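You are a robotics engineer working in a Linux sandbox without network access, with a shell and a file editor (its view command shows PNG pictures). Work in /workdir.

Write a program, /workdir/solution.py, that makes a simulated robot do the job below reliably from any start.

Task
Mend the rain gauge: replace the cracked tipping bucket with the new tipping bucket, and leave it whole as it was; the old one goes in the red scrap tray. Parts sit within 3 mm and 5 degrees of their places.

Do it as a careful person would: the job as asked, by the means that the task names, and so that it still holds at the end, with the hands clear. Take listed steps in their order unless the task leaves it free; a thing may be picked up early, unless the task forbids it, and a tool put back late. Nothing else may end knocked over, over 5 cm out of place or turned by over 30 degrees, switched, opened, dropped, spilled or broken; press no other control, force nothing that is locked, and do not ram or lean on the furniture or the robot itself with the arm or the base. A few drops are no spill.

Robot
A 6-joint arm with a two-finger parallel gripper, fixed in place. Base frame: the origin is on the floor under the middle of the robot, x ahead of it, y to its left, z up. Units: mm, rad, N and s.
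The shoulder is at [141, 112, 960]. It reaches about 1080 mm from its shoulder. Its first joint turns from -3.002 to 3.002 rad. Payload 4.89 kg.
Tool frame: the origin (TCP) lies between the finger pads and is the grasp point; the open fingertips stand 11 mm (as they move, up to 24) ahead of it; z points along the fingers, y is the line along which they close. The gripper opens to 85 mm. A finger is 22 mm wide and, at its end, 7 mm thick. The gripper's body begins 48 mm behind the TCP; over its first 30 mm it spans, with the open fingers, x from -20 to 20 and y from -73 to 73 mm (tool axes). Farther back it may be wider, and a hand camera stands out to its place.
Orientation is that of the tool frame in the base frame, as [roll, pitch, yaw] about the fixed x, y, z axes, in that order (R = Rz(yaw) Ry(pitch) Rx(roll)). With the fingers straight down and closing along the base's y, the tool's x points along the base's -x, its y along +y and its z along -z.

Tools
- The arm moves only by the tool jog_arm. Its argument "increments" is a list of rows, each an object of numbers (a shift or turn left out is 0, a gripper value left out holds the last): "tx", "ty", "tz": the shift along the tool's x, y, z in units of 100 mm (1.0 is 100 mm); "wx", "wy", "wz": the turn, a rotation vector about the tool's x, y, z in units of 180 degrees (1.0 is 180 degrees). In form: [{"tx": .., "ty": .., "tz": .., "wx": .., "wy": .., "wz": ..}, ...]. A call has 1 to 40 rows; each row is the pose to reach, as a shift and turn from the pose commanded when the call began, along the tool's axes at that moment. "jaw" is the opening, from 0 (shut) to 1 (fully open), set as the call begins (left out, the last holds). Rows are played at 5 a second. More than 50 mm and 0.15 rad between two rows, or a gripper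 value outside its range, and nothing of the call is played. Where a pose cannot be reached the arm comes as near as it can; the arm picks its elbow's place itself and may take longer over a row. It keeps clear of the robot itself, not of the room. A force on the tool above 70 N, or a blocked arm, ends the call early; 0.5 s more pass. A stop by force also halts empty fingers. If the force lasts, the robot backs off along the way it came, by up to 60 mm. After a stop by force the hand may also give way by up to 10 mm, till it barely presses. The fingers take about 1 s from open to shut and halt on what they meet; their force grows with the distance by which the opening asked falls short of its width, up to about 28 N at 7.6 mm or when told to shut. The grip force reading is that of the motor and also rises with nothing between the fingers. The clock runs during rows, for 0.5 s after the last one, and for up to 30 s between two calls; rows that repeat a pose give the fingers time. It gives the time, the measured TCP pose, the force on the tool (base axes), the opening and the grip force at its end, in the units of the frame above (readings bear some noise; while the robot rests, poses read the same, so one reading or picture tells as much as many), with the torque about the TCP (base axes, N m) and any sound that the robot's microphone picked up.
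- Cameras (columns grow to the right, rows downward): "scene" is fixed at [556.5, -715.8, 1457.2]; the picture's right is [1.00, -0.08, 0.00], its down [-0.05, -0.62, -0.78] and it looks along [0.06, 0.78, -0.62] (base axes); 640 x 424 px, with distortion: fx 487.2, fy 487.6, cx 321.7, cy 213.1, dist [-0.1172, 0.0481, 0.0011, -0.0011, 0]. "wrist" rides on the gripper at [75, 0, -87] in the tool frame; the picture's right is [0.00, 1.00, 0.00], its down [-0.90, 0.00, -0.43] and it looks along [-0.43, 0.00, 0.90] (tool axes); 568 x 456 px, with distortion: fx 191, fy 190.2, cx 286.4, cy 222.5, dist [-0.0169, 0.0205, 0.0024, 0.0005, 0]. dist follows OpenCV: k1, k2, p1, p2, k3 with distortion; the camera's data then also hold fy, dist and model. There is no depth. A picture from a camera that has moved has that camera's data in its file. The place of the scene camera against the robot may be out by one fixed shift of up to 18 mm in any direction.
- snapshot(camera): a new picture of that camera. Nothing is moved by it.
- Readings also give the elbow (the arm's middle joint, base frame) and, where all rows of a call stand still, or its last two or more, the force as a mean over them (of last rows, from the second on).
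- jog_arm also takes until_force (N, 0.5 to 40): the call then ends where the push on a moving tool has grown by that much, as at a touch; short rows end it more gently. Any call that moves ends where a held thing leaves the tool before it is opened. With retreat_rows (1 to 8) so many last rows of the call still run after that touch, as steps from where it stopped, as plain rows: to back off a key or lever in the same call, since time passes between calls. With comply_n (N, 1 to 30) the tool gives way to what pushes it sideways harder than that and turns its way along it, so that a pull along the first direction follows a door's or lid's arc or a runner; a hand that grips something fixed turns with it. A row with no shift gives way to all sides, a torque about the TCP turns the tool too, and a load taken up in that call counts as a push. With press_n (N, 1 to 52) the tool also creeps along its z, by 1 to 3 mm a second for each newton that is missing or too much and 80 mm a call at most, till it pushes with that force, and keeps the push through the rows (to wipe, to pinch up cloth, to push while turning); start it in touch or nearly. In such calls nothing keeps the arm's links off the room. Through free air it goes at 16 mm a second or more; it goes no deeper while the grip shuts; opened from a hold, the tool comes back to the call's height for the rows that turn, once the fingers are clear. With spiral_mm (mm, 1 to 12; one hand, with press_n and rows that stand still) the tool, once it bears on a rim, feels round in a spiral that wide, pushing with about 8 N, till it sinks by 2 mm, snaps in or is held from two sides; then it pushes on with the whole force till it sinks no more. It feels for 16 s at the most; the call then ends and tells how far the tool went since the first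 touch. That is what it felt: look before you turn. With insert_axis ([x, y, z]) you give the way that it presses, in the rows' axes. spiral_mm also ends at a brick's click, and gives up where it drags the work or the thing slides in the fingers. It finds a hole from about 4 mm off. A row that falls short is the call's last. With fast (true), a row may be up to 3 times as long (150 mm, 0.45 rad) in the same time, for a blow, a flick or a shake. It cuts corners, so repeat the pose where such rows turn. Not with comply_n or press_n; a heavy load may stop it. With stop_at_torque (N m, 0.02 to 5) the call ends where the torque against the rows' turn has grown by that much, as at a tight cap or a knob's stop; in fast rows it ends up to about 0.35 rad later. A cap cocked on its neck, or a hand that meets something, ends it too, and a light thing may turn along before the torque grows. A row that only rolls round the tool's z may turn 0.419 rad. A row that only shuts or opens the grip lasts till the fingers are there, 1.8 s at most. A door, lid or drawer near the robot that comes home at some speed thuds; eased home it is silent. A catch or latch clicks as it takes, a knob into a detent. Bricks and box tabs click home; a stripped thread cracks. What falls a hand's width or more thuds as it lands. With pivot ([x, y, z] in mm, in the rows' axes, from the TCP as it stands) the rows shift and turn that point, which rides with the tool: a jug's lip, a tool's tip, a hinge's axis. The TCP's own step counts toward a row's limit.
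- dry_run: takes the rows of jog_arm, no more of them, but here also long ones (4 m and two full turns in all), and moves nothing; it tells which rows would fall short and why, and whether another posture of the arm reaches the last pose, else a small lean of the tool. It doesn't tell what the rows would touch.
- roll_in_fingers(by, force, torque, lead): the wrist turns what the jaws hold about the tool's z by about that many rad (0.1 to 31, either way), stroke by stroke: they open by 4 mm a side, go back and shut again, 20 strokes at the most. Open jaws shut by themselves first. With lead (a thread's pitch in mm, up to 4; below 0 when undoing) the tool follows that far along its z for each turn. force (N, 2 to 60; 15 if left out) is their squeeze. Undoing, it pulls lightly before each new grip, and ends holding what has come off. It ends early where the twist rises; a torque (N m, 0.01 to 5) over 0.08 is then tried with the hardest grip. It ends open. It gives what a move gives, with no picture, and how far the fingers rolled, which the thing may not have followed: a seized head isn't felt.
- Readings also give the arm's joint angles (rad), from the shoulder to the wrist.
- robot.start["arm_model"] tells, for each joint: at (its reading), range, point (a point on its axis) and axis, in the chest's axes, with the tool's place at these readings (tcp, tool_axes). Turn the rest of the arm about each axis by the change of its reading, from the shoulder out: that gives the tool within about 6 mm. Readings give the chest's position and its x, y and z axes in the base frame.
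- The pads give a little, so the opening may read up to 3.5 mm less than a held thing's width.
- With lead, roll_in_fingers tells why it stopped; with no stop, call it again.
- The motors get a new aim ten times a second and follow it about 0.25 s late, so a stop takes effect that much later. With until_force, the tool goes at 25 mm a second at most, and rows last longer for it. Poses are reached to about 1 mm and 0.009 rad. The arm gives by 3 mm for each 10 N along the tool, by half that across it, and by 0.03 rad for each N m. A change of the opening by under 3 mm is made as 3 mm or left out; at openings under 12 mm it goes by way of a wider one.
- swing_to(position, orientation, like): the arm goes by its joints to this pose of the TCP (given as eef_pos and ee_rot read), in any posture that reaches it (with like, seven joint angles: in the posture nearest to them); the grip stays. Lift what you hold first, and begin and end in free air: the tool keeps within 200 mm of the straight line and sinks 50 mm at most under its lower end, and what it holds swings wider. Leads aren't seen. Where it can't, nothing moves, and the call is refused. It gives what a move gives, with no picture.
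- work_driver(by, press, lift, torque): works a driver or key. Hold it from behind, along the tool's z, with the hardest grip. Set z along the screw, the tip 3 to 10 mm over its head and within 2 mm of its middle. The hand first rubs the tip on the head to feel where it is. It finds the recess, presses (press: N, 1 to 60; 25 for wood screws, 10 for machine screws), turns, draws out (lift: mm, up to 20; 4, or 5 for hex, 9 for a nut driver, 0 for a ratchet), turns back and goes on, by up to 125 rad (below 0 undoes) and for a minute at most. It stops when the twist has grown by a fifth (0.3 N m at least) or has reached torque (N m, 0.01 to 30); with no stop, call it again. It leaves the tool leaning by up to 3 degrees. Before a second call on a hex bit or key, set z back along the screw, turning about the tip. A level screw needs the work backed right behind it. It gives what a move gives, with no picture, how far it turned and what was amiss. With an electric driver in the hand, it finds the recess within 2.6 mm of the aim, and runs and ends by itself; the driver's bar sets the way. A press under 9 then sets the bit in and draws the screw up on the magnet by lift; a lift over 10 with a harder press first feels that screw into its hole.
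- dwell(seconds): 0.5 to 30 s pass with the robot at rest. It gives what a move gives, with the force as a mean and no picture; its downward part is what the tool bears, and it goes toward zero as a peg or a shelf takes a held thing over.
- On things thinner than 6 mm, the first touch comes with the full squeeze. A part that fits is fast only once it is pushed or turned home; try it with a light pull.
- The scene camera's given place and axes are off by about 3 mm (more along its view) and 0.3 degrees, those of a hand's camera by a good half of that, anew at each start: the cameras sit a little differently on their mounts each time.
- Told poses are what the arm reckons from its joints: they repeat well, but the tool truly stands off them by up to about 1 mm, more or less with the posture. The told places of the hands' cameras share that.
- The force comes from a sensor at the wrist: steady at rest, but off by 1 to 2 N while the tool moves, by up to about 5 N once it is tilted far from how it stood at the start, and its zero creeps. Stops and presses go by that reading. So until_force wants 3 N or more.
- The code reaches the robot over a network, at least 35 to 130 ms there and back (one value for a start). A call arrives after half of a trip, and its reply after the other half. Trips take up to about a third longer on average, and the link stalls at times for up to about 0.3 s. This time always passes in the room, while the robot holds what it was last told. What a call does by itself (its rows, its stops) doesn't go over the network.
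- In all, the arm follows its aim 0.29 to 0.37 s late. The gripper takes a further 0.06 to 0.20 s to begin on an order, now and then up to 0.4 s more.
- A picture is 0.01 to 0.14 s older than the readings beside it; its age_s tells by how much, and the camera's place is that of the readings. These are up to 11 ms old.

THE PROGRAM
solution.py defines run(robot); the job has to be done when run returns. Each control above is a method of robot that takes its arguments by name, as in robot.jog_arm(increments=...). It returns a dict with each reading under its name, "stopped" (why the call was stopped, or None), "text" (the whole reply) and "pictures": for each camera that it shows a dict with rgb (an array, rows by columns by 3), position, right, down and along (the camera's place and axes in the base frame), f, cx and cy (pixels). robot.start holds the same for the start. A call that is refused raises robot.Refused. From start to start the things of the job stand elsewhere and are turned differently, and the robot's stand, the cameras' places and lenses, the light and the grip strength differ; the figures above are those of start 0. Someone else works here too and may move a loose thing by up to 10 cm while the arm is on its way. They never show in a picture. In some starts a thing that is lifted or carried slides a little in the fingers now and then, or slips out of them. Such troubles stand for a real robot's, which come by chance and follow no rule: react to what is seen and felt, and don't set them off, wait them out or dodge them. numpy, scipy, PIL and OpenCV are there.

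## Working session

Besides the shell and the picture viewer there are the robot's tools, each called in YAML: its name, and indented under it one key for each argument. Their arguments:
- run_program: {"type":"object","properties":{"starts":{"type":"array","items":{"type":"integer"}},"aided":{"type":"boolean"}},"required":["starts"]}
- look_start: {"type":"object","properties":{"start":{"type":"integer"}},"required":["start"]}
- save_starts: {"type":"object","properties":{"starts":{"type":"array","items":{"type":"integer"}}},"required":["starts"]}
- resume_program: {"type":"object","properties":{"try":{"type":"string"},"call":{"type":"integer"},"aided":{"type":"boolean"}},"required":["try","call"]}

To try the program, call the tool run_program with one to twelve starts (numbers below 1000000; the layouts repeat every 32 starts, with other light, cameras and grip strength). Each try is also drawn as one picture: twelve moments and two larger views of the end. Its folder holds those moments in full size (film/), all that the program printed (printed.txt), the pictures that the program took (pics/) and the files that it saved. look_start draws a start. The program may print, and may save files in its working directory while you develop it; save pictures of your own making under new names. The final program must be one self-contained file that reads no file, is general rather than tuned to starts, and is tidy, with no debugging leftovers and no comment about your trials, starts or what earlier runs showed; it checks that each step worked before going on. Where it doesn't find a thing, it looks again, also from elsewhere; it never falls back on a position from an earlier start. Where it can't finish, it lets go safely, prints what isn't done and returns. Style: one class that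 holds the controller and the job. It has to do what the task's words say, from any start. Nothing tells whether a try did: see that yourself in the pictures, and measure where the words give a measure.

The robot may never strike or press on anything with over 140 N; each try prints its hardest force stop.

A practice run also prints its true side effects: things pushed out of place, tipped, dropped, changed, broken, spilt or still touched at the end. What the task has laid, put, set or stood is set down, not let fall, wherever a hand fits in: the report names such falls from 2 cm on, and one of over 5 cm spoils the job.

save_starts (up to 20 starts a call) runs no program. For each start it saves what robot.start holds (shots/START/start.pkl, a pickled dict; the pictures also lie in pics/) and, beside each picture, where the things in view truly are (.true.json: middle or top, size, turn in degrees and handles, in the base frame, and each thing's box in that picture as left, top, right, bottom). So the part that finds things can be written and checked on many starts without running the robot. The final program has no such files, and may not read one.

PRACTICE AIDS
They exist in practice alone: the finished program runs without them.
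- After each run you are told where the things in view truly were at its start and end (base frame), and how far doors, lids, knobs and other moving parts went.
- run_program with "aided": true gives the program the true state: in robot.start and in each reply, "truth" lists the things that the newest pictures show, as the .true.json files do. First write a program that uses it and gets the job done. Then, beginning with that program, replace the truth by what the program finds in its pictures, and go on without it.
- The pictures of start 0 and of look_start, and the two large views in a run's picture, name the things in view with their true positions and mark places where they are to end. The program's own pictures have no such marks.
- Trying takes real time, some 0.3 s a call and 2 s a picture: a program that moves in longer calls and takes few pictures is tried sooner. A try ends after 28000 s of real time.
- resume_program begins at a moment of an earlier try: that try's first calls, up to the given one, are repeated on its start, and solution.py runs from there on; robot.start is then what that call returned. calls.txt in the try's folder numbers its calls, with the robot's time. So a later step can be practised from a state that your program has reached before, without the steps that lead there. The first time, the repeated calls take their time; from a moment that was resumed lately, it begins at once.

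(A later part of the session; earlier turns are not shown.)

run_program:
  starts: [62,63,64,65,66,67,68,69,70,71,72,73]
  aided: true

```text
start 62: the program ran to its end; ended at 482 s after 255 calls; force stops 0; side effects: none; picture: runs/023_start62/film.png
truly, at the start (base frame, mm): rain gauge base middle [645.0, -514.0, 757.0], turned -151.0 degrees; new tipping bucket middle [446.0, -427.0, 749.0], turned 17.0 degrees; funnel cover middle [645.0, -514.0, 794.0], turned -151.0 degrees; scrap top [465.0, -538.0, 742.0], turned 180.0 degrees; red scrap tray middle [465.0, -538.0, 753.0], turned 180.0 degrees; blue plug middle [250.0, -524.0, 736.0], turned -90.0 degrees; red plug middle [222.0, -563.0, 736.0], turned -90.0 degrees; yellow plug middle [250.0, -602.0, 736.0], turned -90.0 degrees; grey kit board middle [725.0, -448.0, 734.0], turned 180.0 degrees; green plug middle [220.0, -641.0, 735.0], turned -90.0 degrees
truly, at the end (base frame, mm): rain gauge base middle [645.0, -514.0, 757.0], turned -151.0 degrees; funnel cover middle [645.0, -514.0, 794.0], turned -151.0 degrees; cracked tipping bucket middle [466.0, -538.0, 753.0], turned 0.0 degrees; scrap top [465.0, -538.0, 742.0], turned -180.0 degrees; grey kit board middle [725.0, -448.0, 734.0], turned -180.0 degrees; red scrap tray middle [465.0, -538.0, 753.0], turned -180.0 degrees; leaflet middle [787.0, -753.0, 863.0], turned -178.0 degrees; blue plug middle [250.0, -524.0, 736.0], turned -90.0 degrees; yellow plug middle [250.0, -602.0, 736.0], turned -90.0 degrees
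DROP 3 cracked bucket [ 38. -14.  94.]
Trouble: test drop.
Trouble: the funnel cover slipped out of the fingers.
The rain gauge is mended.

start 63: the program ran to its end; ended at 592 s after 224 calls; force stops 1, the hardest at 70 N; side effects: none; picture: runs/023_start63/film.png
truly, at the start (base frame, mm): rain gauge base middle [758.0, -445.0, 757.0], turned -133.0 degrees; new tipping bucket middle [677.0, -599.0, 749.0], turned 34.0 degrees; funnel cover middle [758.0, -445.0, 794.0], turned -133.0 degrees; scrap top [465.0, -588.0, 742.0], turned 180.0 degrees; blue plug middle [250.0, -574.0, 736.0], turned -90.0 degrees; red plug middle [222.0, -613.0, 736.0], turned -90.0 degrees; yellow plug middle [250.0, -652.0, 736.0], turned -90.0 degrees; green plug middle [220.0, -691.0, 735.0], turned -90.0 degrees; red scrap tray middle [465.0, -588.0, 753.0], turned 180.0 degrees; logger switch middle [-10.0, -777.0, 815.0], slid to 0.0 (shut 0.0, open 22.0)
truly, at the end (base frame, mm): rain gauge base middle [754.0, -440.0, 757.0], turned -128.0 degrees; new tipping bucket middle [728.0, -480.0, 773.0], turned 60.0 degrees; pivot clip middle [607.0, -515.0, 759.0], turned 47.0 degrees; funnel cover middle [546.0, -411.0, 778.0], turned -162.0 degrees; cracked tipping bucket middle [464.0, -612.0, 753.0], turned 172.0 degrees; scrap top [462.0, -615.0, 742.0], turned 171.0 degrees; red scrap tray middle [462.0, -615.0, 753.0], turned 171.0 degrees; grey kit board middle [725.0, -498.0, 734.0], turned -180.0 degrees; leaflet middle [681.0, -808.0, 863.0], turned 175.0 degrees; blue plug middle [250.0, -574.0, 736.0], turned -90.0 degrees; yellow plug middle [250.0, -652.0, 736.0], turned -90.0 degrees; red plug middle [222.0, -613.0,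 736.0], turned -90.0 degrees
truly, parts that move: logger switch slides from 0 (shut) to 22 (open) mm: 0 at the start, 0 to 0 on the way, 0 at the end
DROP 4 new bucket [22.  6. 94.]
Trouble: test drop.
Trouble: the fingers missed the new bucket.
Trouble: the new bucket slipped out of the fingers.
Trouble: the fingers missed the new bucket.
Trouble: the fingers missed the new bucket.
Trouble: stopped in row 1: the held thing left the tool; the commanded pose is now the measured one.
Trouble: stopped in row 1: the force on the tool passed its limit at 70 N (the readings are from after the stop); the commanded pose is now the measured one.
Not done: put in the new bucket and the pivot clip; put back the funnel cover.

start 64: the program ran to its end; ended at 544 s after 265 calls; force stops 0; side effects: none; picture: runs/023_start64/film.png
truly, at the start (base frame, mm): rain gauge base middle [607.0, 126.0, 757.0], turned -69.0 degrees; new tipping bucket middle [759.0, -230.0, 749.0], turned -40.0 degrees; funnel cover middle [607.0, 126.0, 794.0], turned -69.0 degrees; scrap top [742.0, 1.0, 742.0], turned -173.0 degrees; shield roof middle [351.0, 419.0, 738.0], turned -45.0 degrees; thumb nut middle [423.0, 451.0, 737.0], turned -45.0 degrees; thumb nut middle [380.0, 494.0, 737.0], turned -45.0 degrees; spacer middle [303.0, 515.0, 743.0], turned -45.0 degrees; solar cell middle [444.0, 515.0, 735.0], turned -45.0 degrees; spacer middle [334.0, 546.0, 743.0], turned -45.0 degrees; spacer middle [272.0, 484.0, 743.0], turned -45.0 degrees; right peg strip middle [318.0, 530.0, 736.0], turned -45.0 degrees; spacer middle [365.0, 577.0, 743.0], turned -45.0 degrees; bronze filter cap middle [334.0, 614.0, 740.0], turned -45.0 degrees; shield base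 middle [216.0, 583.0, 787.0], turned -45.0 degrees; humidity probe middle [246.0, 701.0, 749.0], turned -45.0 degrees
truly, at the end (base frame, mm): rain gauge base middle [607.0, 126.0, 757.0], turned -69.0 degrees; funnel cover middle [607.0, 126.0, 794.0], turned -69.0 degrees; cracked tipping bucket middle [744.0, 1.0, 753.0], turned 6.0 degrees; scrap top [742.0, 1.0, 742.0], turned -173.0 degrees; grey kit board middle [617.0, 16.0, 734.0], turned -45.0 degrees; red scrap tray middle [742.0, 1.0, 753.0], turned -173.0 degrees; leaflet middle [814.0, 277.0, 863.0], turned -54.0 degrees; thumb nut middle [423.0, 451.0, 737.0], turned -45.0 degrees; shield roof middle [351.0, 419.0, 738.0], turned -45.0 degrees
DROP 6 funnel cover [ -6.  25. 142.]
Trouble: test drop.
The rain gauge is mended.

start 65: the program ran to its end; ended at 446 s after 229 calls; force stops 0; side effects: none; picture: runs/023_start65/film.png
truly, at the start (base frame, mm): rain gauge base middle [748.0, -488.0, 757.0], turned 162.0 degrees; new tipping bucket middle [608.0, -557.0, 749.0], turned 72.0 degrees; funnel cover middle [748.0, -488.0, 794.0], turned 162.0 degrees; scrap top [398.0, -542.0, 742.0], turned -180.0 degrees; red plug middle [172.0, -563.0, 736.0], turned -90.0 degrees; green plug middle [170.0, -641.0, 735.0], turned -90.0 degrees; yellow plug middle [200.0, -602.0, 736.0], turned -90.0 degrees; blue plug middle [200.0, -524.0, 736.0], turned -90.0 degrees; logger switch middle [-60.0, -727.0, 815.0], slid to 0.0 (shut 0.0, open 22.0); red scrap tray middle [398.0, -542.0, 753.0], turned -180.0 degrees
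truly, at the end (base frame, mm): rain gauge base middle [748.0, -488.0, 757.0], turned 162.0 degrees; funnel cover middle [748.0, -488.0, 794.0], turned 162.0 degrees; cracked tipping bucket middle [399.0, -542.0, 753.0], turned 180.0 degrees; scrap top [398.0, -542.0, 742.0], turned -180.0 degrees; grey kit board middle [658.0, -451.0, 734.0], turned -180.0 degrees; leaflet middle [674.0, -762.0, 863.0], turned 177.0 degrees; red scrap tray middle [398.0, -542.0, 753.0], turned -180.0 degrees; thumb nut middle [1120.0, -618.0, 737.0], turned 180.0 degrees; shield roof middle [1148.0, -545.0, 738.0], turned 180.0 degrees
truly, parts that move: logger switch slides from 0 (shut) to 22 (open) mm: 0 at the start, 0 to 0 on the way, 0 at the end
Trouble: the new bucket is no longer where it was.
DROP 4 new bucket [49.  9. 97.]
Trouble: test drop.
The rain gauge is mended.

start 66: the program ran to its end; ended at 509 s after 250 calls; force stops 0; side effects: none; picture: runs/023_start66/film.png
truly, at the start (base frame, mm): rain gauge base middle [341.0, 693.0, 757.0], turned -145.0 degrees; new tipping bucket middle [319.0, 487.0, 749.0], turned -53.0 degrees; funnel cover middle [341.0, 693.0, 794.0], turned -145.0 degrees; scrap top [498.0, 461.0, 742.0], turned -90.0 degrees; red scrap tray middle [498.0, 461.0, 753.0], turned -90.0 degrees; blue plug middle [474.0, 250.0, 736.0], turned 0.0 degrees; yellow plug middle [552.0, 250.0, 736.0], turned 0.0 degrees; red plug middle [513.0, 222.0, 736.0], turned 0.0 degrees; green plug middle [591.0, 220.0, 735.0], turned 0.0 degrees; grey kit board middle [407.0, 721.0, 734.0], turned -90.0 degrees
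truly, at the end (base frame, mm): rain gauge base middle [341.0, 693.0, 757.0], turned -145.0 degrees; funnel cover middle [341.0, 693.0, 794.0], turned -145.0 degrees; cracked tipping bucket middle [498.0, 462.0, 753.0], turned -90.0 degrees; scrap top [498.0, 461.0, 742.0], turned -90.0 degrees; grey kit board middle [407.0, 721.0, 734.0], turned -90.0 degrees; red scrap tray middle [498.0, 461.0, 753.0], turned -90.0 degrees; leaflet middle [716.0, 721.0, 863.0], turned -89.0 degrees
DROP 4 new bucket [23. 25. 94.]
Trouble: test drop.
The rain gauge is mended.

start 67: the program ran to its end; ended at 371 s after 204 calls; force stops 0; side effects: none; picture: runs/023_start67/film.png
truly, at the start (base frame, mm): rain gauge base middle [318.0, 834.0, 757.0], turned -87.0 degrees; new tipping bucket middle [343.0, 643.0, 749.0], turned 14.0 degrees; funnel cover middle [318.0, 834.0, 794.0], turned -87.0 degrees; scrap top [473.0, 922.0, 742.0], turned 174.0 degrees; blue plug middle [474.0, 400.0, 736.0], turned 0.0 degrees
truly, at the end (base frame, mm): rain gauge base middle [318.0, 834.0, 757.0], turned -87.0 degrees; funnel cover middle [318.0, 834.0, 794.0], turned -87.0 degrees; cracked tipping bucket middle [481.0, 931.0, 753.0], turned 173.0 degrees; scrap top [473.0, 922.0, 742.0], turned 174.0 degrees; grey kit board middle [398.0, 875.0, 734.0], turned -90.0 degrees; red scrap tray middle [473.0, 922.0, 753.0], turned 174.0 degrees; leaflet middle [698.0, 796.0, 863.0], turned -90.0 degrees
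DROP 3 cracked bucket [ -7.  15. 101.]
Trouble: test drop.
The rain gauge is mended.

start 68: the program ran to its end; ended at 490 s after 241 calls; force stops 0; side effects: none; picture: runs/023_start68/film.png
truly, at the start (base frame, mm): rain gauge base middle [688.0, -614.0, 757.0], turned 178.0 degrees; new tipping bucket middle [417.0, -500.0, 749.0], turned 162.0 degrees; funnel cover middle [688.0, -614.0, 794.0], turned 178.0 degrees; scrap top [389.0, -594.0, 742.0], turned -180.0 degrees; red scrap tray middle [389.0, -594.0, 753.0], turned -180.0 degrees; grey kit board middle [649.0, -503.0, 734.0], turned -180.0 degrees
truly, at the end (base frame, mm): rain gauge base middle [687.0, -615.0, 757.0], turned 178.0 degrees; funnel cover middle [687.0, -615.0, 794.0], turned 178.0 degrees; cracked tipping bucket middle [391.0, -593.0, 753.0], turned -180.0 degrees; scrap top [389.0, -594.0, 742.0], turned -180.0 degrees; grey kit board middle [649.0, -503.0, 734.0], turned -180.0 degrees; leaflet middle [611.0, -805.0, 863.0], turned 177.0 degrees; red scrap tray middle [389.0, -594.0, 753.0], turned -180.0 degrees
DROP 1 funnel cover [ -2. -25. 142.]
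Trouble: test drop.
The rain gauge is mended.

start 69: the program ran to its end; ended at 616 s after 352 calls; force stops 0; side effects: none; picture: runs/023_start69/film.png
truly, at the start (base frame, mm): rain gauge base middle [378.0, 669.0, 757.0], turned -94.0 degrees; new tipping bucket middle [377.0, 476.0, 749.0], turned -94.0 degrees; funnel cover middle [378.0, 669.0, 794.0], turned -94.0 degrees; scrap top [488.0, 465.0, 742.0], turned -90.0 degrees; blue plug middle [474.0, 250.0, 736.0], turned 0.0 degrees; red plug middle [513.0, 222.0, 736.0], turned 0.0 degrees; yellow plug middle [552.0, 250.0, 736.0], turned 0.0 degrees; red scrap tray middle [488.0, 465.0, 753.0], turned -90.0 degrees; green plug middle [591.0, 220.0, 735.0], turned 0.0 degrees
truly, at the end (base frame, mm): rain gauge base middle [377.0, 669.0, 757.0], turned -94.0 degrees; funnel cover middle [377.0, 669.0, 794.0], turned -95.0 degrees; cracked tipping bucket middle [488.0, 465.0, 753.0], turned -90.0 degrees; scrap top [488.0, 465.0, 742.0], turned -90.0 degrees; grey kit board middle [398.0, 725.0, 734.0], turned -90.0 degrees; red scrap tray middle [488.0, 465.0, 753.0], turned -90.0 degrees; leaflet middle [706.0, 682.0, 863.0], turned -87.0 degrees
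DROP 4 new bucket [38.  2. 93.]
Trouble: test drop.
Trouble: the pivot clip does not go into its seat.
The rain gauge is mended.

start 70: the program ran to its end; ended at 981 s after 420 calls; force stops 0; side effects: none; picture: runs/023_start70/film.png
truly, at the start (base frame, mm): rain gauge base middle [817.0, -400.0, 757.0], turned 132.0 degrees; new tipping bucket middle [673.0, -437.0, 749.0], turned -109.0 degrees; funnel cover middle [817.0, -400.0, 794.0], turned 132.0 degrees; scrap top [615.0, -538.0, 742.0], turned 180.0 degrees; blue plug middle [400.0, -524.0, 736.0], turned -90.0 degrees; red plug middle [372.0, -563.0, 736.0], turned -90.0 degrees; yellow plug middle [400.0, -602.0, 736.0], turned -90.0 degrees; green plug middle [370.0, -641.0, 735.0], turned -90.0 degrees
truly, at the end (base frame, mm): rain gauge base middle [817.0, -400.0, 757.0], turned 132.0 degrees; funnel cover middle [817.0, -400.0, 794.0], turned 132.0 degrees; cracked tipping bucket middle [617.0, -538.0, 753.0], turned -180.0 degrees; scrap top [615.0, -538.0, 742.0], turned -180.0 degrees; grey kit board middle [875.0, -448.0, 734.0], turned -180.0 degrees; red scrap tray middle [615.0, -538.0, 753.0], turned -180.0 degrees; leaflet middle [843.0, -765.0, 863.0], turned 178.0 degrees
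Trouble: the new bucket is no longer where it was.
Trouble: the new bucket is no longer where it was.
Trouble: the new bucket is no longer where it was.
Trouble: the new bucket is no longer where it was.
DROP 4 new bucket [ 8. 15. 93.]
Trouble: test drop.
Trouble: something is in the way of the new bucket.
The rain gauge is mended.

start 71: the program ran to its end; ended at 999 s after 411 calls; force stops 0; side effects: none; picture: runs/023_start71/film.png
truly, at the start (base frame, mm): rain gauge base middle [355.0, 789.0, 757.0], turned -79.0 degrees; new tipping bucket middle [320.0, 568.0, 749.0], turned -9.0 degrees; funnel cover middle [355.0, 789.0, 794.0], turned -79.0 degrees; scrap top [486.0, 554.0, 742.0], turned -91.0 degrees; blue plug middle [474.0, 350.0, 736.0], turned 0.0 degrees; red plug middle [513.0, 322.0, 736.0], turned 0.0 degrees; red scrap tray middle [486.0, 554.0, 753.0], turned -91.0 degrees; yellow plug middle [552.0, 350.0, 736.0], turned 0.0 degrees; green plug middle [591.0, 320.0, 735.0], turned 0.0 degrees
truly, at the end (base frame, mm): rain gauge base middle [342.0, 781.0, 757.0], turned -70.0 degrees; new tipping bucket middle [343.0, 780.0, 779.0], turned 110.0 degrees; pivot clip middle [342.0, 781.0, 781.0], turned -70.0 degrees; funnel cover middle [399.0, 814.0, 783.0], turned -66.0 degrees; cracked tipping bucket middle [485.0, 555.0, 753.0], turned -90.0 degrees; scrap top [486.0, 554.0, 742.0], turned -91.0 degrees; red scrap tray middle [486.0, 554.0, 753.0], turned -91.0 degrees; blue plug middle [474.0, 350.0, 736.0], turned 0.0 degrees; yellow plug middle [552.0, 350.0, 736.0], turned 0.0 degrees; red plug middle [513.0, 322.0, 736.0], turned 0.0 degrees; grey kit board middle [400.0, 816.0, 734.0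], turned -91.0 degrees; green plug middle [591.0, 320.0, 735.0], turned 0.0 degrees; leaflet middle [713.0, 806.0, 863.0], turned -89.0 degrees
truly, parts that move: logger switch slides from 0 (shut) to 22 (open) mm: 0 at the start, 0 to 0 on the way, 0 at the end
DROP 6 funnel cover [ 18.  31. 142.]
Trouble: test drop.
Trouble: the fingers missed the funnel cover.
Trouble: the fingers missed the funnel cover.
Trouble: the fingers missed the funnel cover.
Trouble: the fingers missed the funnel cover.
Trouble: the fingers missed the funnel cover.
Trouble: the funnel cover is nowhere to be seen.
Not done: put back the funnel cover.

start 72: the program ran to its end; ended at 359 s after 203 calls; force stops 0; side effects: none; picture: runs/023_start72/film.png
truly, at the start (base frame, mm): rain gauge base middle [764.0, -440.0, 757.0], turned 165.0 degrees; new tipping bucket middle [458.0, -364.0, 749.0], turned -136.0 degrees; funnel cover middle [764.0, -440.0, 794.0], turned 165.0 degrees; scrap top [572.0, -548.0, 742.0], turned -92.0 degrees; red scrap tray middle [572.0, -548.0, 753.0], turned -92.0 degrees
truly, at the end (base frame, mm): rain gauge base middle [764.0, -440.0, 757.0], turned 165.0 degrees; funnel cover middle [764.0, -440.0, 794.0], turned 165.0 degrees; cracked tipping bucket middle [572.0, -550.0, 753.0], turned 90.0 degrees; scrap top [572.0, -548.0, 742.0], turned -92.0 degrees; grey kit board middle [708.0, -501.0, 734.0], turned 179.0 degrees; red scrap tray middle [572.0, -548.0, 753.0], turned -92.0 degrees; leaflet middle [652.0, -813.0, 863.0], turned 177.0 degrees
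DROP 1 funnel cover [ 15.   8. 142.]
Trouble: test drop.
The rain gauge is mended.

start 73: the program ran to its end; ended at 577 s after 281 calls; force stops 0; side effects: none; picture: runs/023_start73/film.png
truly, at the start (base frame, mm): rain gauge base middle [488.0, 623.0, 757.0], turned -85.0 degrees; new tipping bucket middle [298.0, 441.0, 749.0], turned 83.0 degrees; funnel cover middle [488.0, 623.0, 794.0], turned -85.0 degrees; scrap top [488.0, 415.0, 742.0], turned -90.0 degrees; red scrap tray middle [488.0, 415.0, 753.0], turned -90.0 degrees; blue plug middle [474.0, 200.0, 736.0], turned 0.0 degrees; red plug middle [513.0, 172.0, 736.0], turned 0.0 degrees; yellow plug middle [552.0, 200.0, 736.0], turned 0.0 degrees; green plug middle [591.0, 170.0, 735.0], turned 0.0 degrees
truly, at the end (base frame, mm): rain gauge base middle [489.0, 623.0, 757.0], turned -85.0 degrees; funnel cover middle [489.0, 623.0, 794.0], turned -85.0 degrees; cracked tipping bucket middle [491.0, 426.0, 753.0], turned -91.0 degrees; scrap top [488.0, 415.0, 742.0], turned -90.0 degrees; grey kit board middle [398.0, 675.0, 734.0], turned -90.0 degrees; leaflet middle [709.0, 619.0, 863.0], turned -92.0 degrees; red scrap tray middle [488.0, 415.0, 753.0], turned -90.0 degrees
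Trouble: the funnel cover slipped out of the fingers.
DROP 4 cracked bucket [193. -15.  94.]
Trouble: test drop.
Trouble: the pivot clip slipped out of the fingers.
Trouble: the way to the funnel cover is blocked.
The rain gauge is mended.
```

```bash
cd /workdir; grep -v -E '  fit' runs/023_start70/trace.txt | awk '/^put_in new/{f=1} /DROP/{f=0} f' | grep -v -E '^\s+#[0-9]+ t=' | cut -c1-170 | head -70
```

```text
put_in new bucket pivot clip
  pick new bucket
    find new bucket
      #75 pic 22
      SPOT new bucket <672.9,-437.1,738.0 y71.1 t0.0> TRUE [673.0, -437.0, 749.0] z[738.0, 761.0] y-109.0 t0
    GAP -0.2
    #78 pic 23
    SPOT new bucket <642.2,-502.9,738.0 y-0.4 t0.0> TRUE [673.0, -437.0, 749.0] z[738.0, 761.0] y-109.0 t0
PRINT Trouble: the new bucket is no longer where it was.
recover
  search new bucket
    #83 pic 24
    examine new bucket [ 668.15 -439.72  750.7 ]
      #85 pic 25
      #87 pic 26
      #89 pic 27
    EXAMINED new bucket True <672.9,-436.8,738.0 y71.1 t0.0> TRUE [673.0, -437.0, 749.0] z[738.0, 761.0] y-109.0 t0
put_in new bucket pivot clip
  pick new bucket
    find new bucket
      #91 pic 28
      SPOT new bucket <672.8,-437.2,738.0 y71.2 t0.0> TRUE [673.0, -437.0, 749.0] z[738.0, 761.0] y-109.0 t0
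    GAP 0.0
    #94 pic 29
    SPOT new bucket <643.0,-503.1,738.0 y-0.2 t0.0> TRUE [673.0, -437.0, 749.0] z[738.0, 761.0] y-109.0 t0
PRINT Trouble: the new bucket is no longer where it was.
recover
  search new bucket
    #99 pic 30
    examine new bucket [ 668.32 -439.91  750.7 ]
      #101 pic 31
      #103 pic 32
      #105 pic 33
    EXAMINED new bucket True <672.9,-436.8,738.0 y71.1 t0.0> TRUE [673.0, -437.0, 749.0] z[738.0, 761.0] y-109.0 t0
  GAP 0.5
  grip new bucket 24
  put_down <676.9,-435.7,732.0 y71.1 t0.0>
    #112 pic 34
    HOLD new bucket [-16.74  -0.13  29.3 ] [-0.1  11.31 -0.05] <674.1,-433.5,799.1 y71.0 t11.4> TRUE [673.0, -437.0, 813.0] z[801.0, 824.0] y-109.0 t0
    #115 pic 35
    HOLD new bucket [-17.06  -0.13  29.71] [-0.1  11.38 -0.06] <677.7,-433.2,806.0 y71.0 t11.5> TRUE [677.0, -436.0, 820.0] z[808.0, 832.0] y-109.0 t0
    GAP -0.5 foot [ 67.48 128.13 -14.45]
    GAP 16.0 foot [ 67.33 128.12 -25.95]
    let_go 738.0
  search new bucket
    #125 pic 36
    examine new bucket [ 679.09 -431.27  750.7 ]
      #127 pic 37
      #129 pic 38
      #131 pic 39
    EXAMINED new bucket True <676.2,-437.6,738.0 y70.9 t0.0> TRUE [676.0, -438.0, 749.0] z[738.0, 761.0] y-109.0 t0
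put_in new bucket pivot clip
  pick new bucket
    find new bucket
      #133 pic 40
      SPOT new bucket <676.0,-437.8,738.0 y71.1 t0.0> TRUE [676.0, -438.0, 749.0] z[738.0, 761.0] y-109.0 t0
    GAP -0.2
    #136 pic 41
    SPOT new bucket <642.2,-503.1,738.0 y-0.2 t0.0> TRUE [676.0, -438.0, 749.0] z[738.0, 761.0] y-109.0 t0
PRINT Trouble: the new bucket is no longer where it was.
recover
  search new bucket
    #141 pic 42
    examine new bucket [ 671.51 -440.51  750.7 ]
      #143 pic 43
      #145 pic 44
      #147 pic 45
    EXAMINED new bucket True <676.3,-437.6,738.0 y71.0 t0.0> TRUE [676.0, -438.0, 749.0] z[738.0, 761.0] y-109.0 t0
put_in new bucket pivot clip
  pick new bucket
```

```bash
cd /workdir && grep -v -E '  fit|pic' runs/023_start63/trace.txt | awk '/DROP/{f=1} f' | grep -E 'EXAM|GAP|grip|PRINT|STOP|HOLD|put_down|g=[1-9][0-9]' | cut -c1-220 | head -60; echo; grep -v -E '  fit|pic' runs/023_start71/trace.txt | awk '/DROP/{f=1} f' | grep -E 'EXAM|GAP|grip|PRINT|STOP|HOLD|put_down|SHADE|g=[1-9][0-9]' | cut -c1-200 | head -40
```

```text
PRINT Trouble: test drop.
    EXAMINED new bucket True <733.2,-469.3,784.8 y45.7 t22.6v> TRUE [730.0, -473.0, 774.0] z[758.0, 789.0] y44.0 t7
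  GAP -0.2
  grip new bucket 24
    #124 t=303.7 <717.2,-483.3,807.6 y46.5 t4.4v> e=[-0.32 -0.1  -0.12] F=[-0.9, 0.1, 0.4] w=1.6 g=33.2  
PRINT Trouble: the fingers missed the new bucket.
    EXAMINED new bucket True <737.5,-476.6,764.0 y-118.0 t12.9> TRUE [739.0, -478.0, 774.0] z[758.0, 789.0] y61.0 t7
  #139 t=359.3 <752.0,-462.1,796.4 y62.2 t12.5v> e=[-0.02 -0.12  5.  ] F=[0.9, -0.1, 0.2] w=40.5 g=0.1 STOP 
  GAP 5.0
  grip new bucket 24
    #141 t=364.6 <751.9,-463.5,799.7 y61.8 t12.5v> e=[-0.12 -1.52  1.25] F=[1.6, -5.7, 1.0] w=24.3 g=41.1  
    #142 t=366.3 <752.4,-462.3,812.7 y62.1 t12.6v> e=[ 0.38 -0.32  0.25] F=[1.0, -0.1, -0.6] w=0.0 g=15.0 STOP ['stopped in row 6: the held thing left the tool; the commanded pose is now the measured one']
PRINT Trouble: the new bucket slipped out of the fingers.
    EXAMINED new bucket False <739.4,-476.3,738.0 y-117.7 t0.0> TRUE [728.0, -480.0, 773.0] z[757.0, 789.0] y60.0 t7
    EXAMINED new bucket True <729.5,-475.8,784.4 y60.7 t26.4v> TRUE [728.0, -480.0, 773.0] z[757.0, 789.0] y60.0 t7
  GAP -0.1
  grip new bucket 24
    #166 t=436.7 <718.4,-493.3,808.7 y61.7 t3.9v> e=[ 0.07 -0.1  -0.08] F=[-0.3, -0.3, 0.0] w=0.0 g=32.5  
PRINT Trouble: the fingers missed the new bucket.
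    EXAMINED new bucket False <729.5,-475.8,784.4 y60.7 t26.4v> TRUE [728.0, -480.0, 773.0] z[757.0, 789.0] y60.0 t7
    EXAMINED new bucket True <524.9,-582.9,743.0 y90.0 t84.2> TRUE [728.0, -480.0, 773.0] z[757.0, 789.0] y60.0 t7
  #187 t=496.9 <533.7,-583.4,778.6 y-179.9 t0.5v> e=[ 0.8  -0.48 26.84] F=[-0.6, 0.3, 1.6] w=84.8 g=0.3 STOP 
  GAP 26.8
  grip new bucket 72
    #189 t=501.6 <534.1,-583.3,791.3 y-180.0 t0.5v> e=[ 1.2  -0.38 10.69] F=[-0.1, 4.2, 21.0] w=0.0 g=31.1  
PRINT Trouble: the fingers missed the new bucket.
    EXAMINED new bucket True <529.3,-582.3,755.7 y89.0 t89.1> TRUE [728.0, -480.0, 773.0] z[757.0, 789.0] y60.0 t7
  #204 t=542.2 <537.9,-582.8,778.5 y179.1 t0.4v> e=[ 0.58 -0.36 14.63] F=[-0.8, 1.0, 1.3] w=84.8 g=0.1 STOP 
  GAP 14.6
  grip new bucket 72
    #206 t=545.6 <538.4,-582.6,792.1 y179.1 t0.0v> e=[ 1.08 -0.16 11.54] F=[-0.8, 2.5, 5.9] w=18.4 g=2.9 STOP ['stopped in row 1: the held thing left the tool; the commanded pose is now the measured one']
PRINT Trouble: stopped in row 1: the held thing left the tool; the commanded pose is now the measured one.
    EXAMINED new bucket True <529.5,-583.0,756.1 y87.8 t87.8> TRUE [728.0, -480.0, 773.0] z[757.0, 789.0] y60.0 t7
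  #220 t=584.5 <537.9,-583.7,777.2 y179.3 t1.9v> e=[ 0.42 -0.83 12.76] F=[-0.7, 0.9, 1.6] w=85.6 g=0.3 STOP 
  GAP 12.8
  grip new bucket 72
    #222 t=587.8 <539.6,-581.2,791.6 y178.9 t2.7v> e=[ 2.12  1.67 12.35] F=[0.8, 0.0, 4.7] w=0.0 g=31.3 STOP ['stops so far: 1, the hardest at 70 N', 'stopped in row 1: the force on the tool passed its limit at 70 N (the
PRINT Trouble: stopped in row 1: the force on the tool passed its limit at 70 N (the readings are from after the stop); the commanded pose is now the measured one.
PRINT Not done: put in the new bucket and the pivot clip; put back the funnel cover.

PRINT Trouble: test drop.
      SHADE 0.47 <464.0,837.5,763.6 y-60.9 t73.9> TRUE [430.0, 819.0, 776.0] z[738.0, 813.0] y-61.0 t107
      SHADE 0.57 <396.8,800.2,785.9 y-60.9 t73.9v> TRUE [430.0, 819.0, 776.0] z[738.0, 813.0] y-61.0 t107
    EXAMINED funnel cover True <464.0,837.5,763.6 y-60.9 t73.9> TRUE [430.0, 819.0, 776.0] z[738.0, 813.0] y-61.0 t107
  #157 t=305.4 <433.5,818.9,807.4 y-60.1 t9.9v> e=[ 0.36  0.09 17.58] F=[-0.3, -0.3, 1.5] w=85.1 g=0.2 STOP 
  GAP 17.6
  grip funnel cover 80
    #159 t=309.2 <436.0,820.3,823.1 y-60.1 t8.9v> e=[ 2.85  1.49 13.73] F=[1.0, -0.9, 24.1] w=45.6 g=26.2  
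PRINT Trouble: the fingers missed the funnel cover.
      SHADE 0.44 <456.5,834.3,763.5 y-64.1 t72.8> TRUE [422.0, 818.0, 776.0] z[738.0, 815.0] y-64.0 t109
      SHADE 0.38 <388.0,800.6,787.2 y-64.1 t72.8v> TRUE [422.0, 818.0, 776.0] z[738.0, 815.0] y-64.0 t109
    EXAMINED funnel cover True <388.0,800.6,787.2 y115.9 t72.8v> TRUE [422.0, 818.0, 776.0] z[738.0, 815.0] y-64.0 t109
  #178 t=361.2 <425.7,818.1,808.8 y-63.0 t12.0v> e=[ 0.49  0.51 19.76] F=[-0.6, 0.2, 1.0] w=85.1 g=0.1 STOP 
  GAP 19.8
  grip funnel cover 80
    #180 t=365.2 <427.7,818.7,825.2 y-63.1 t11.0v> e=[ 2.49  1.14 14.39] F=[0.8, -2.8, 24.5] w=44.5 g=25.7  
PRINT Trouble: the fingers missed the funnel cover.
    EXAMINED funnel cover False <388.0,800.6,787.2 y115.9 t72.8v> TRUE [420.0, 819.0, 778.0] z[738.0, 818.0] y-66.0 t111
      SHADE 0.64 <386.4,803.2,790.6 y114.5 t70.3v> TRUE [420.0, 819.0, 778.0] z[738.0, 818.0] y-66.0 t111
      SHADE 0.45 <455.2,833.8,763.6 y114.5 t70.3> TRUE [420.0, 819.0, 778.0] z[738.0, 818.0] y-66.0 t111
    EXAMINED funnel cover True <455.2,833.8,763.6 y114.5 t70.3> TRUE [420.0, 819.0, 778.0] z[738.0, 818.0] y-66.0 t111
  #206 t=435.4 <425.4,818.7,809.3 y-64.9 t13.5v> e=[ 0.51  0.49 15.56] F=[-0.3, 0.5, 1.7] w=85.1 g=0.3 STOP 
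  GAP 15.6
  grip funnel cover 80
    #208 t=439.1 <426.9,819.1,825.5 y-64.7 t12.7v> e=[ 2.03  0.93 14.31] F=[-0.4, -0.6, 24.4] w=45.6 g=25.9  
PRINT Trouble: the fingers missed the funnel cover.
      SHADE 0.95 <386.2,805.2,792.7 y113.0 t67.9v> TRUE [420.0, 820.0, 779.0] z[738.0, 820.0] y-67.0 t114
      SHADE 0.45 <454.4,834.2,762.6 y113.0 t67.9> TRUE [420.0, 820.0, 779.0] z[738.0, 820.0] y-67.0 t114
    EXAMINED funnel cover True <454.4,834.2,762.6 y113.0 t67.9> TRUE [420.0, 820.0, 779.0] z[738.0, 820.0] y-67.0 t114
  #227 t=487.2 <425.7,819.1,809.6 y-65.5 t15.4v> e=[ 0.41  0.06 13.9 ] F=[0.5, 0.1, 1.6] w=85.1 g=0.2 STOP 
  GAP 13.9
  grip funnel cover 80
    #229 t=491.1 <427.9,819.8,825.7 y-65.3 t14.6v> e=[ 2.66  0.77 14.04] F=[1.4, -2.3, 24.3] w=46.1 g=24.3  
PRINT Trouble: the fingers missed the funnel cover.
      SHADE 0.98 <387.7,808.6,800.8 y111.7 t60.8v> TRUE [420.0, 822.0, 782.0] z[738.0, 826.0] y-68.0 t121
      SHADE 0.49 <452.5,834.4,761.7 y111.7 t60.8> TRUE [420.0, 822.0, 782.0] z[738.0, 826.0] y-68.0 t121
    EXAMINED funnel cover True <452.5,834.4,761.7 y111.7 t60.8> TRUE [420.0, 822.0, 782.0] z[738.0, 826.0] y-68.0 t121
  #248 t=540.3 <428.7,818.7,809.3 y-64.9 t20.3v> e=[ 0.24 -0.8   4.99] F=[-0.2, 0.8, 0.5] w=85.1 g=0.1 STOP 
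  GAP 5.0
  grip funnel cover 80
```

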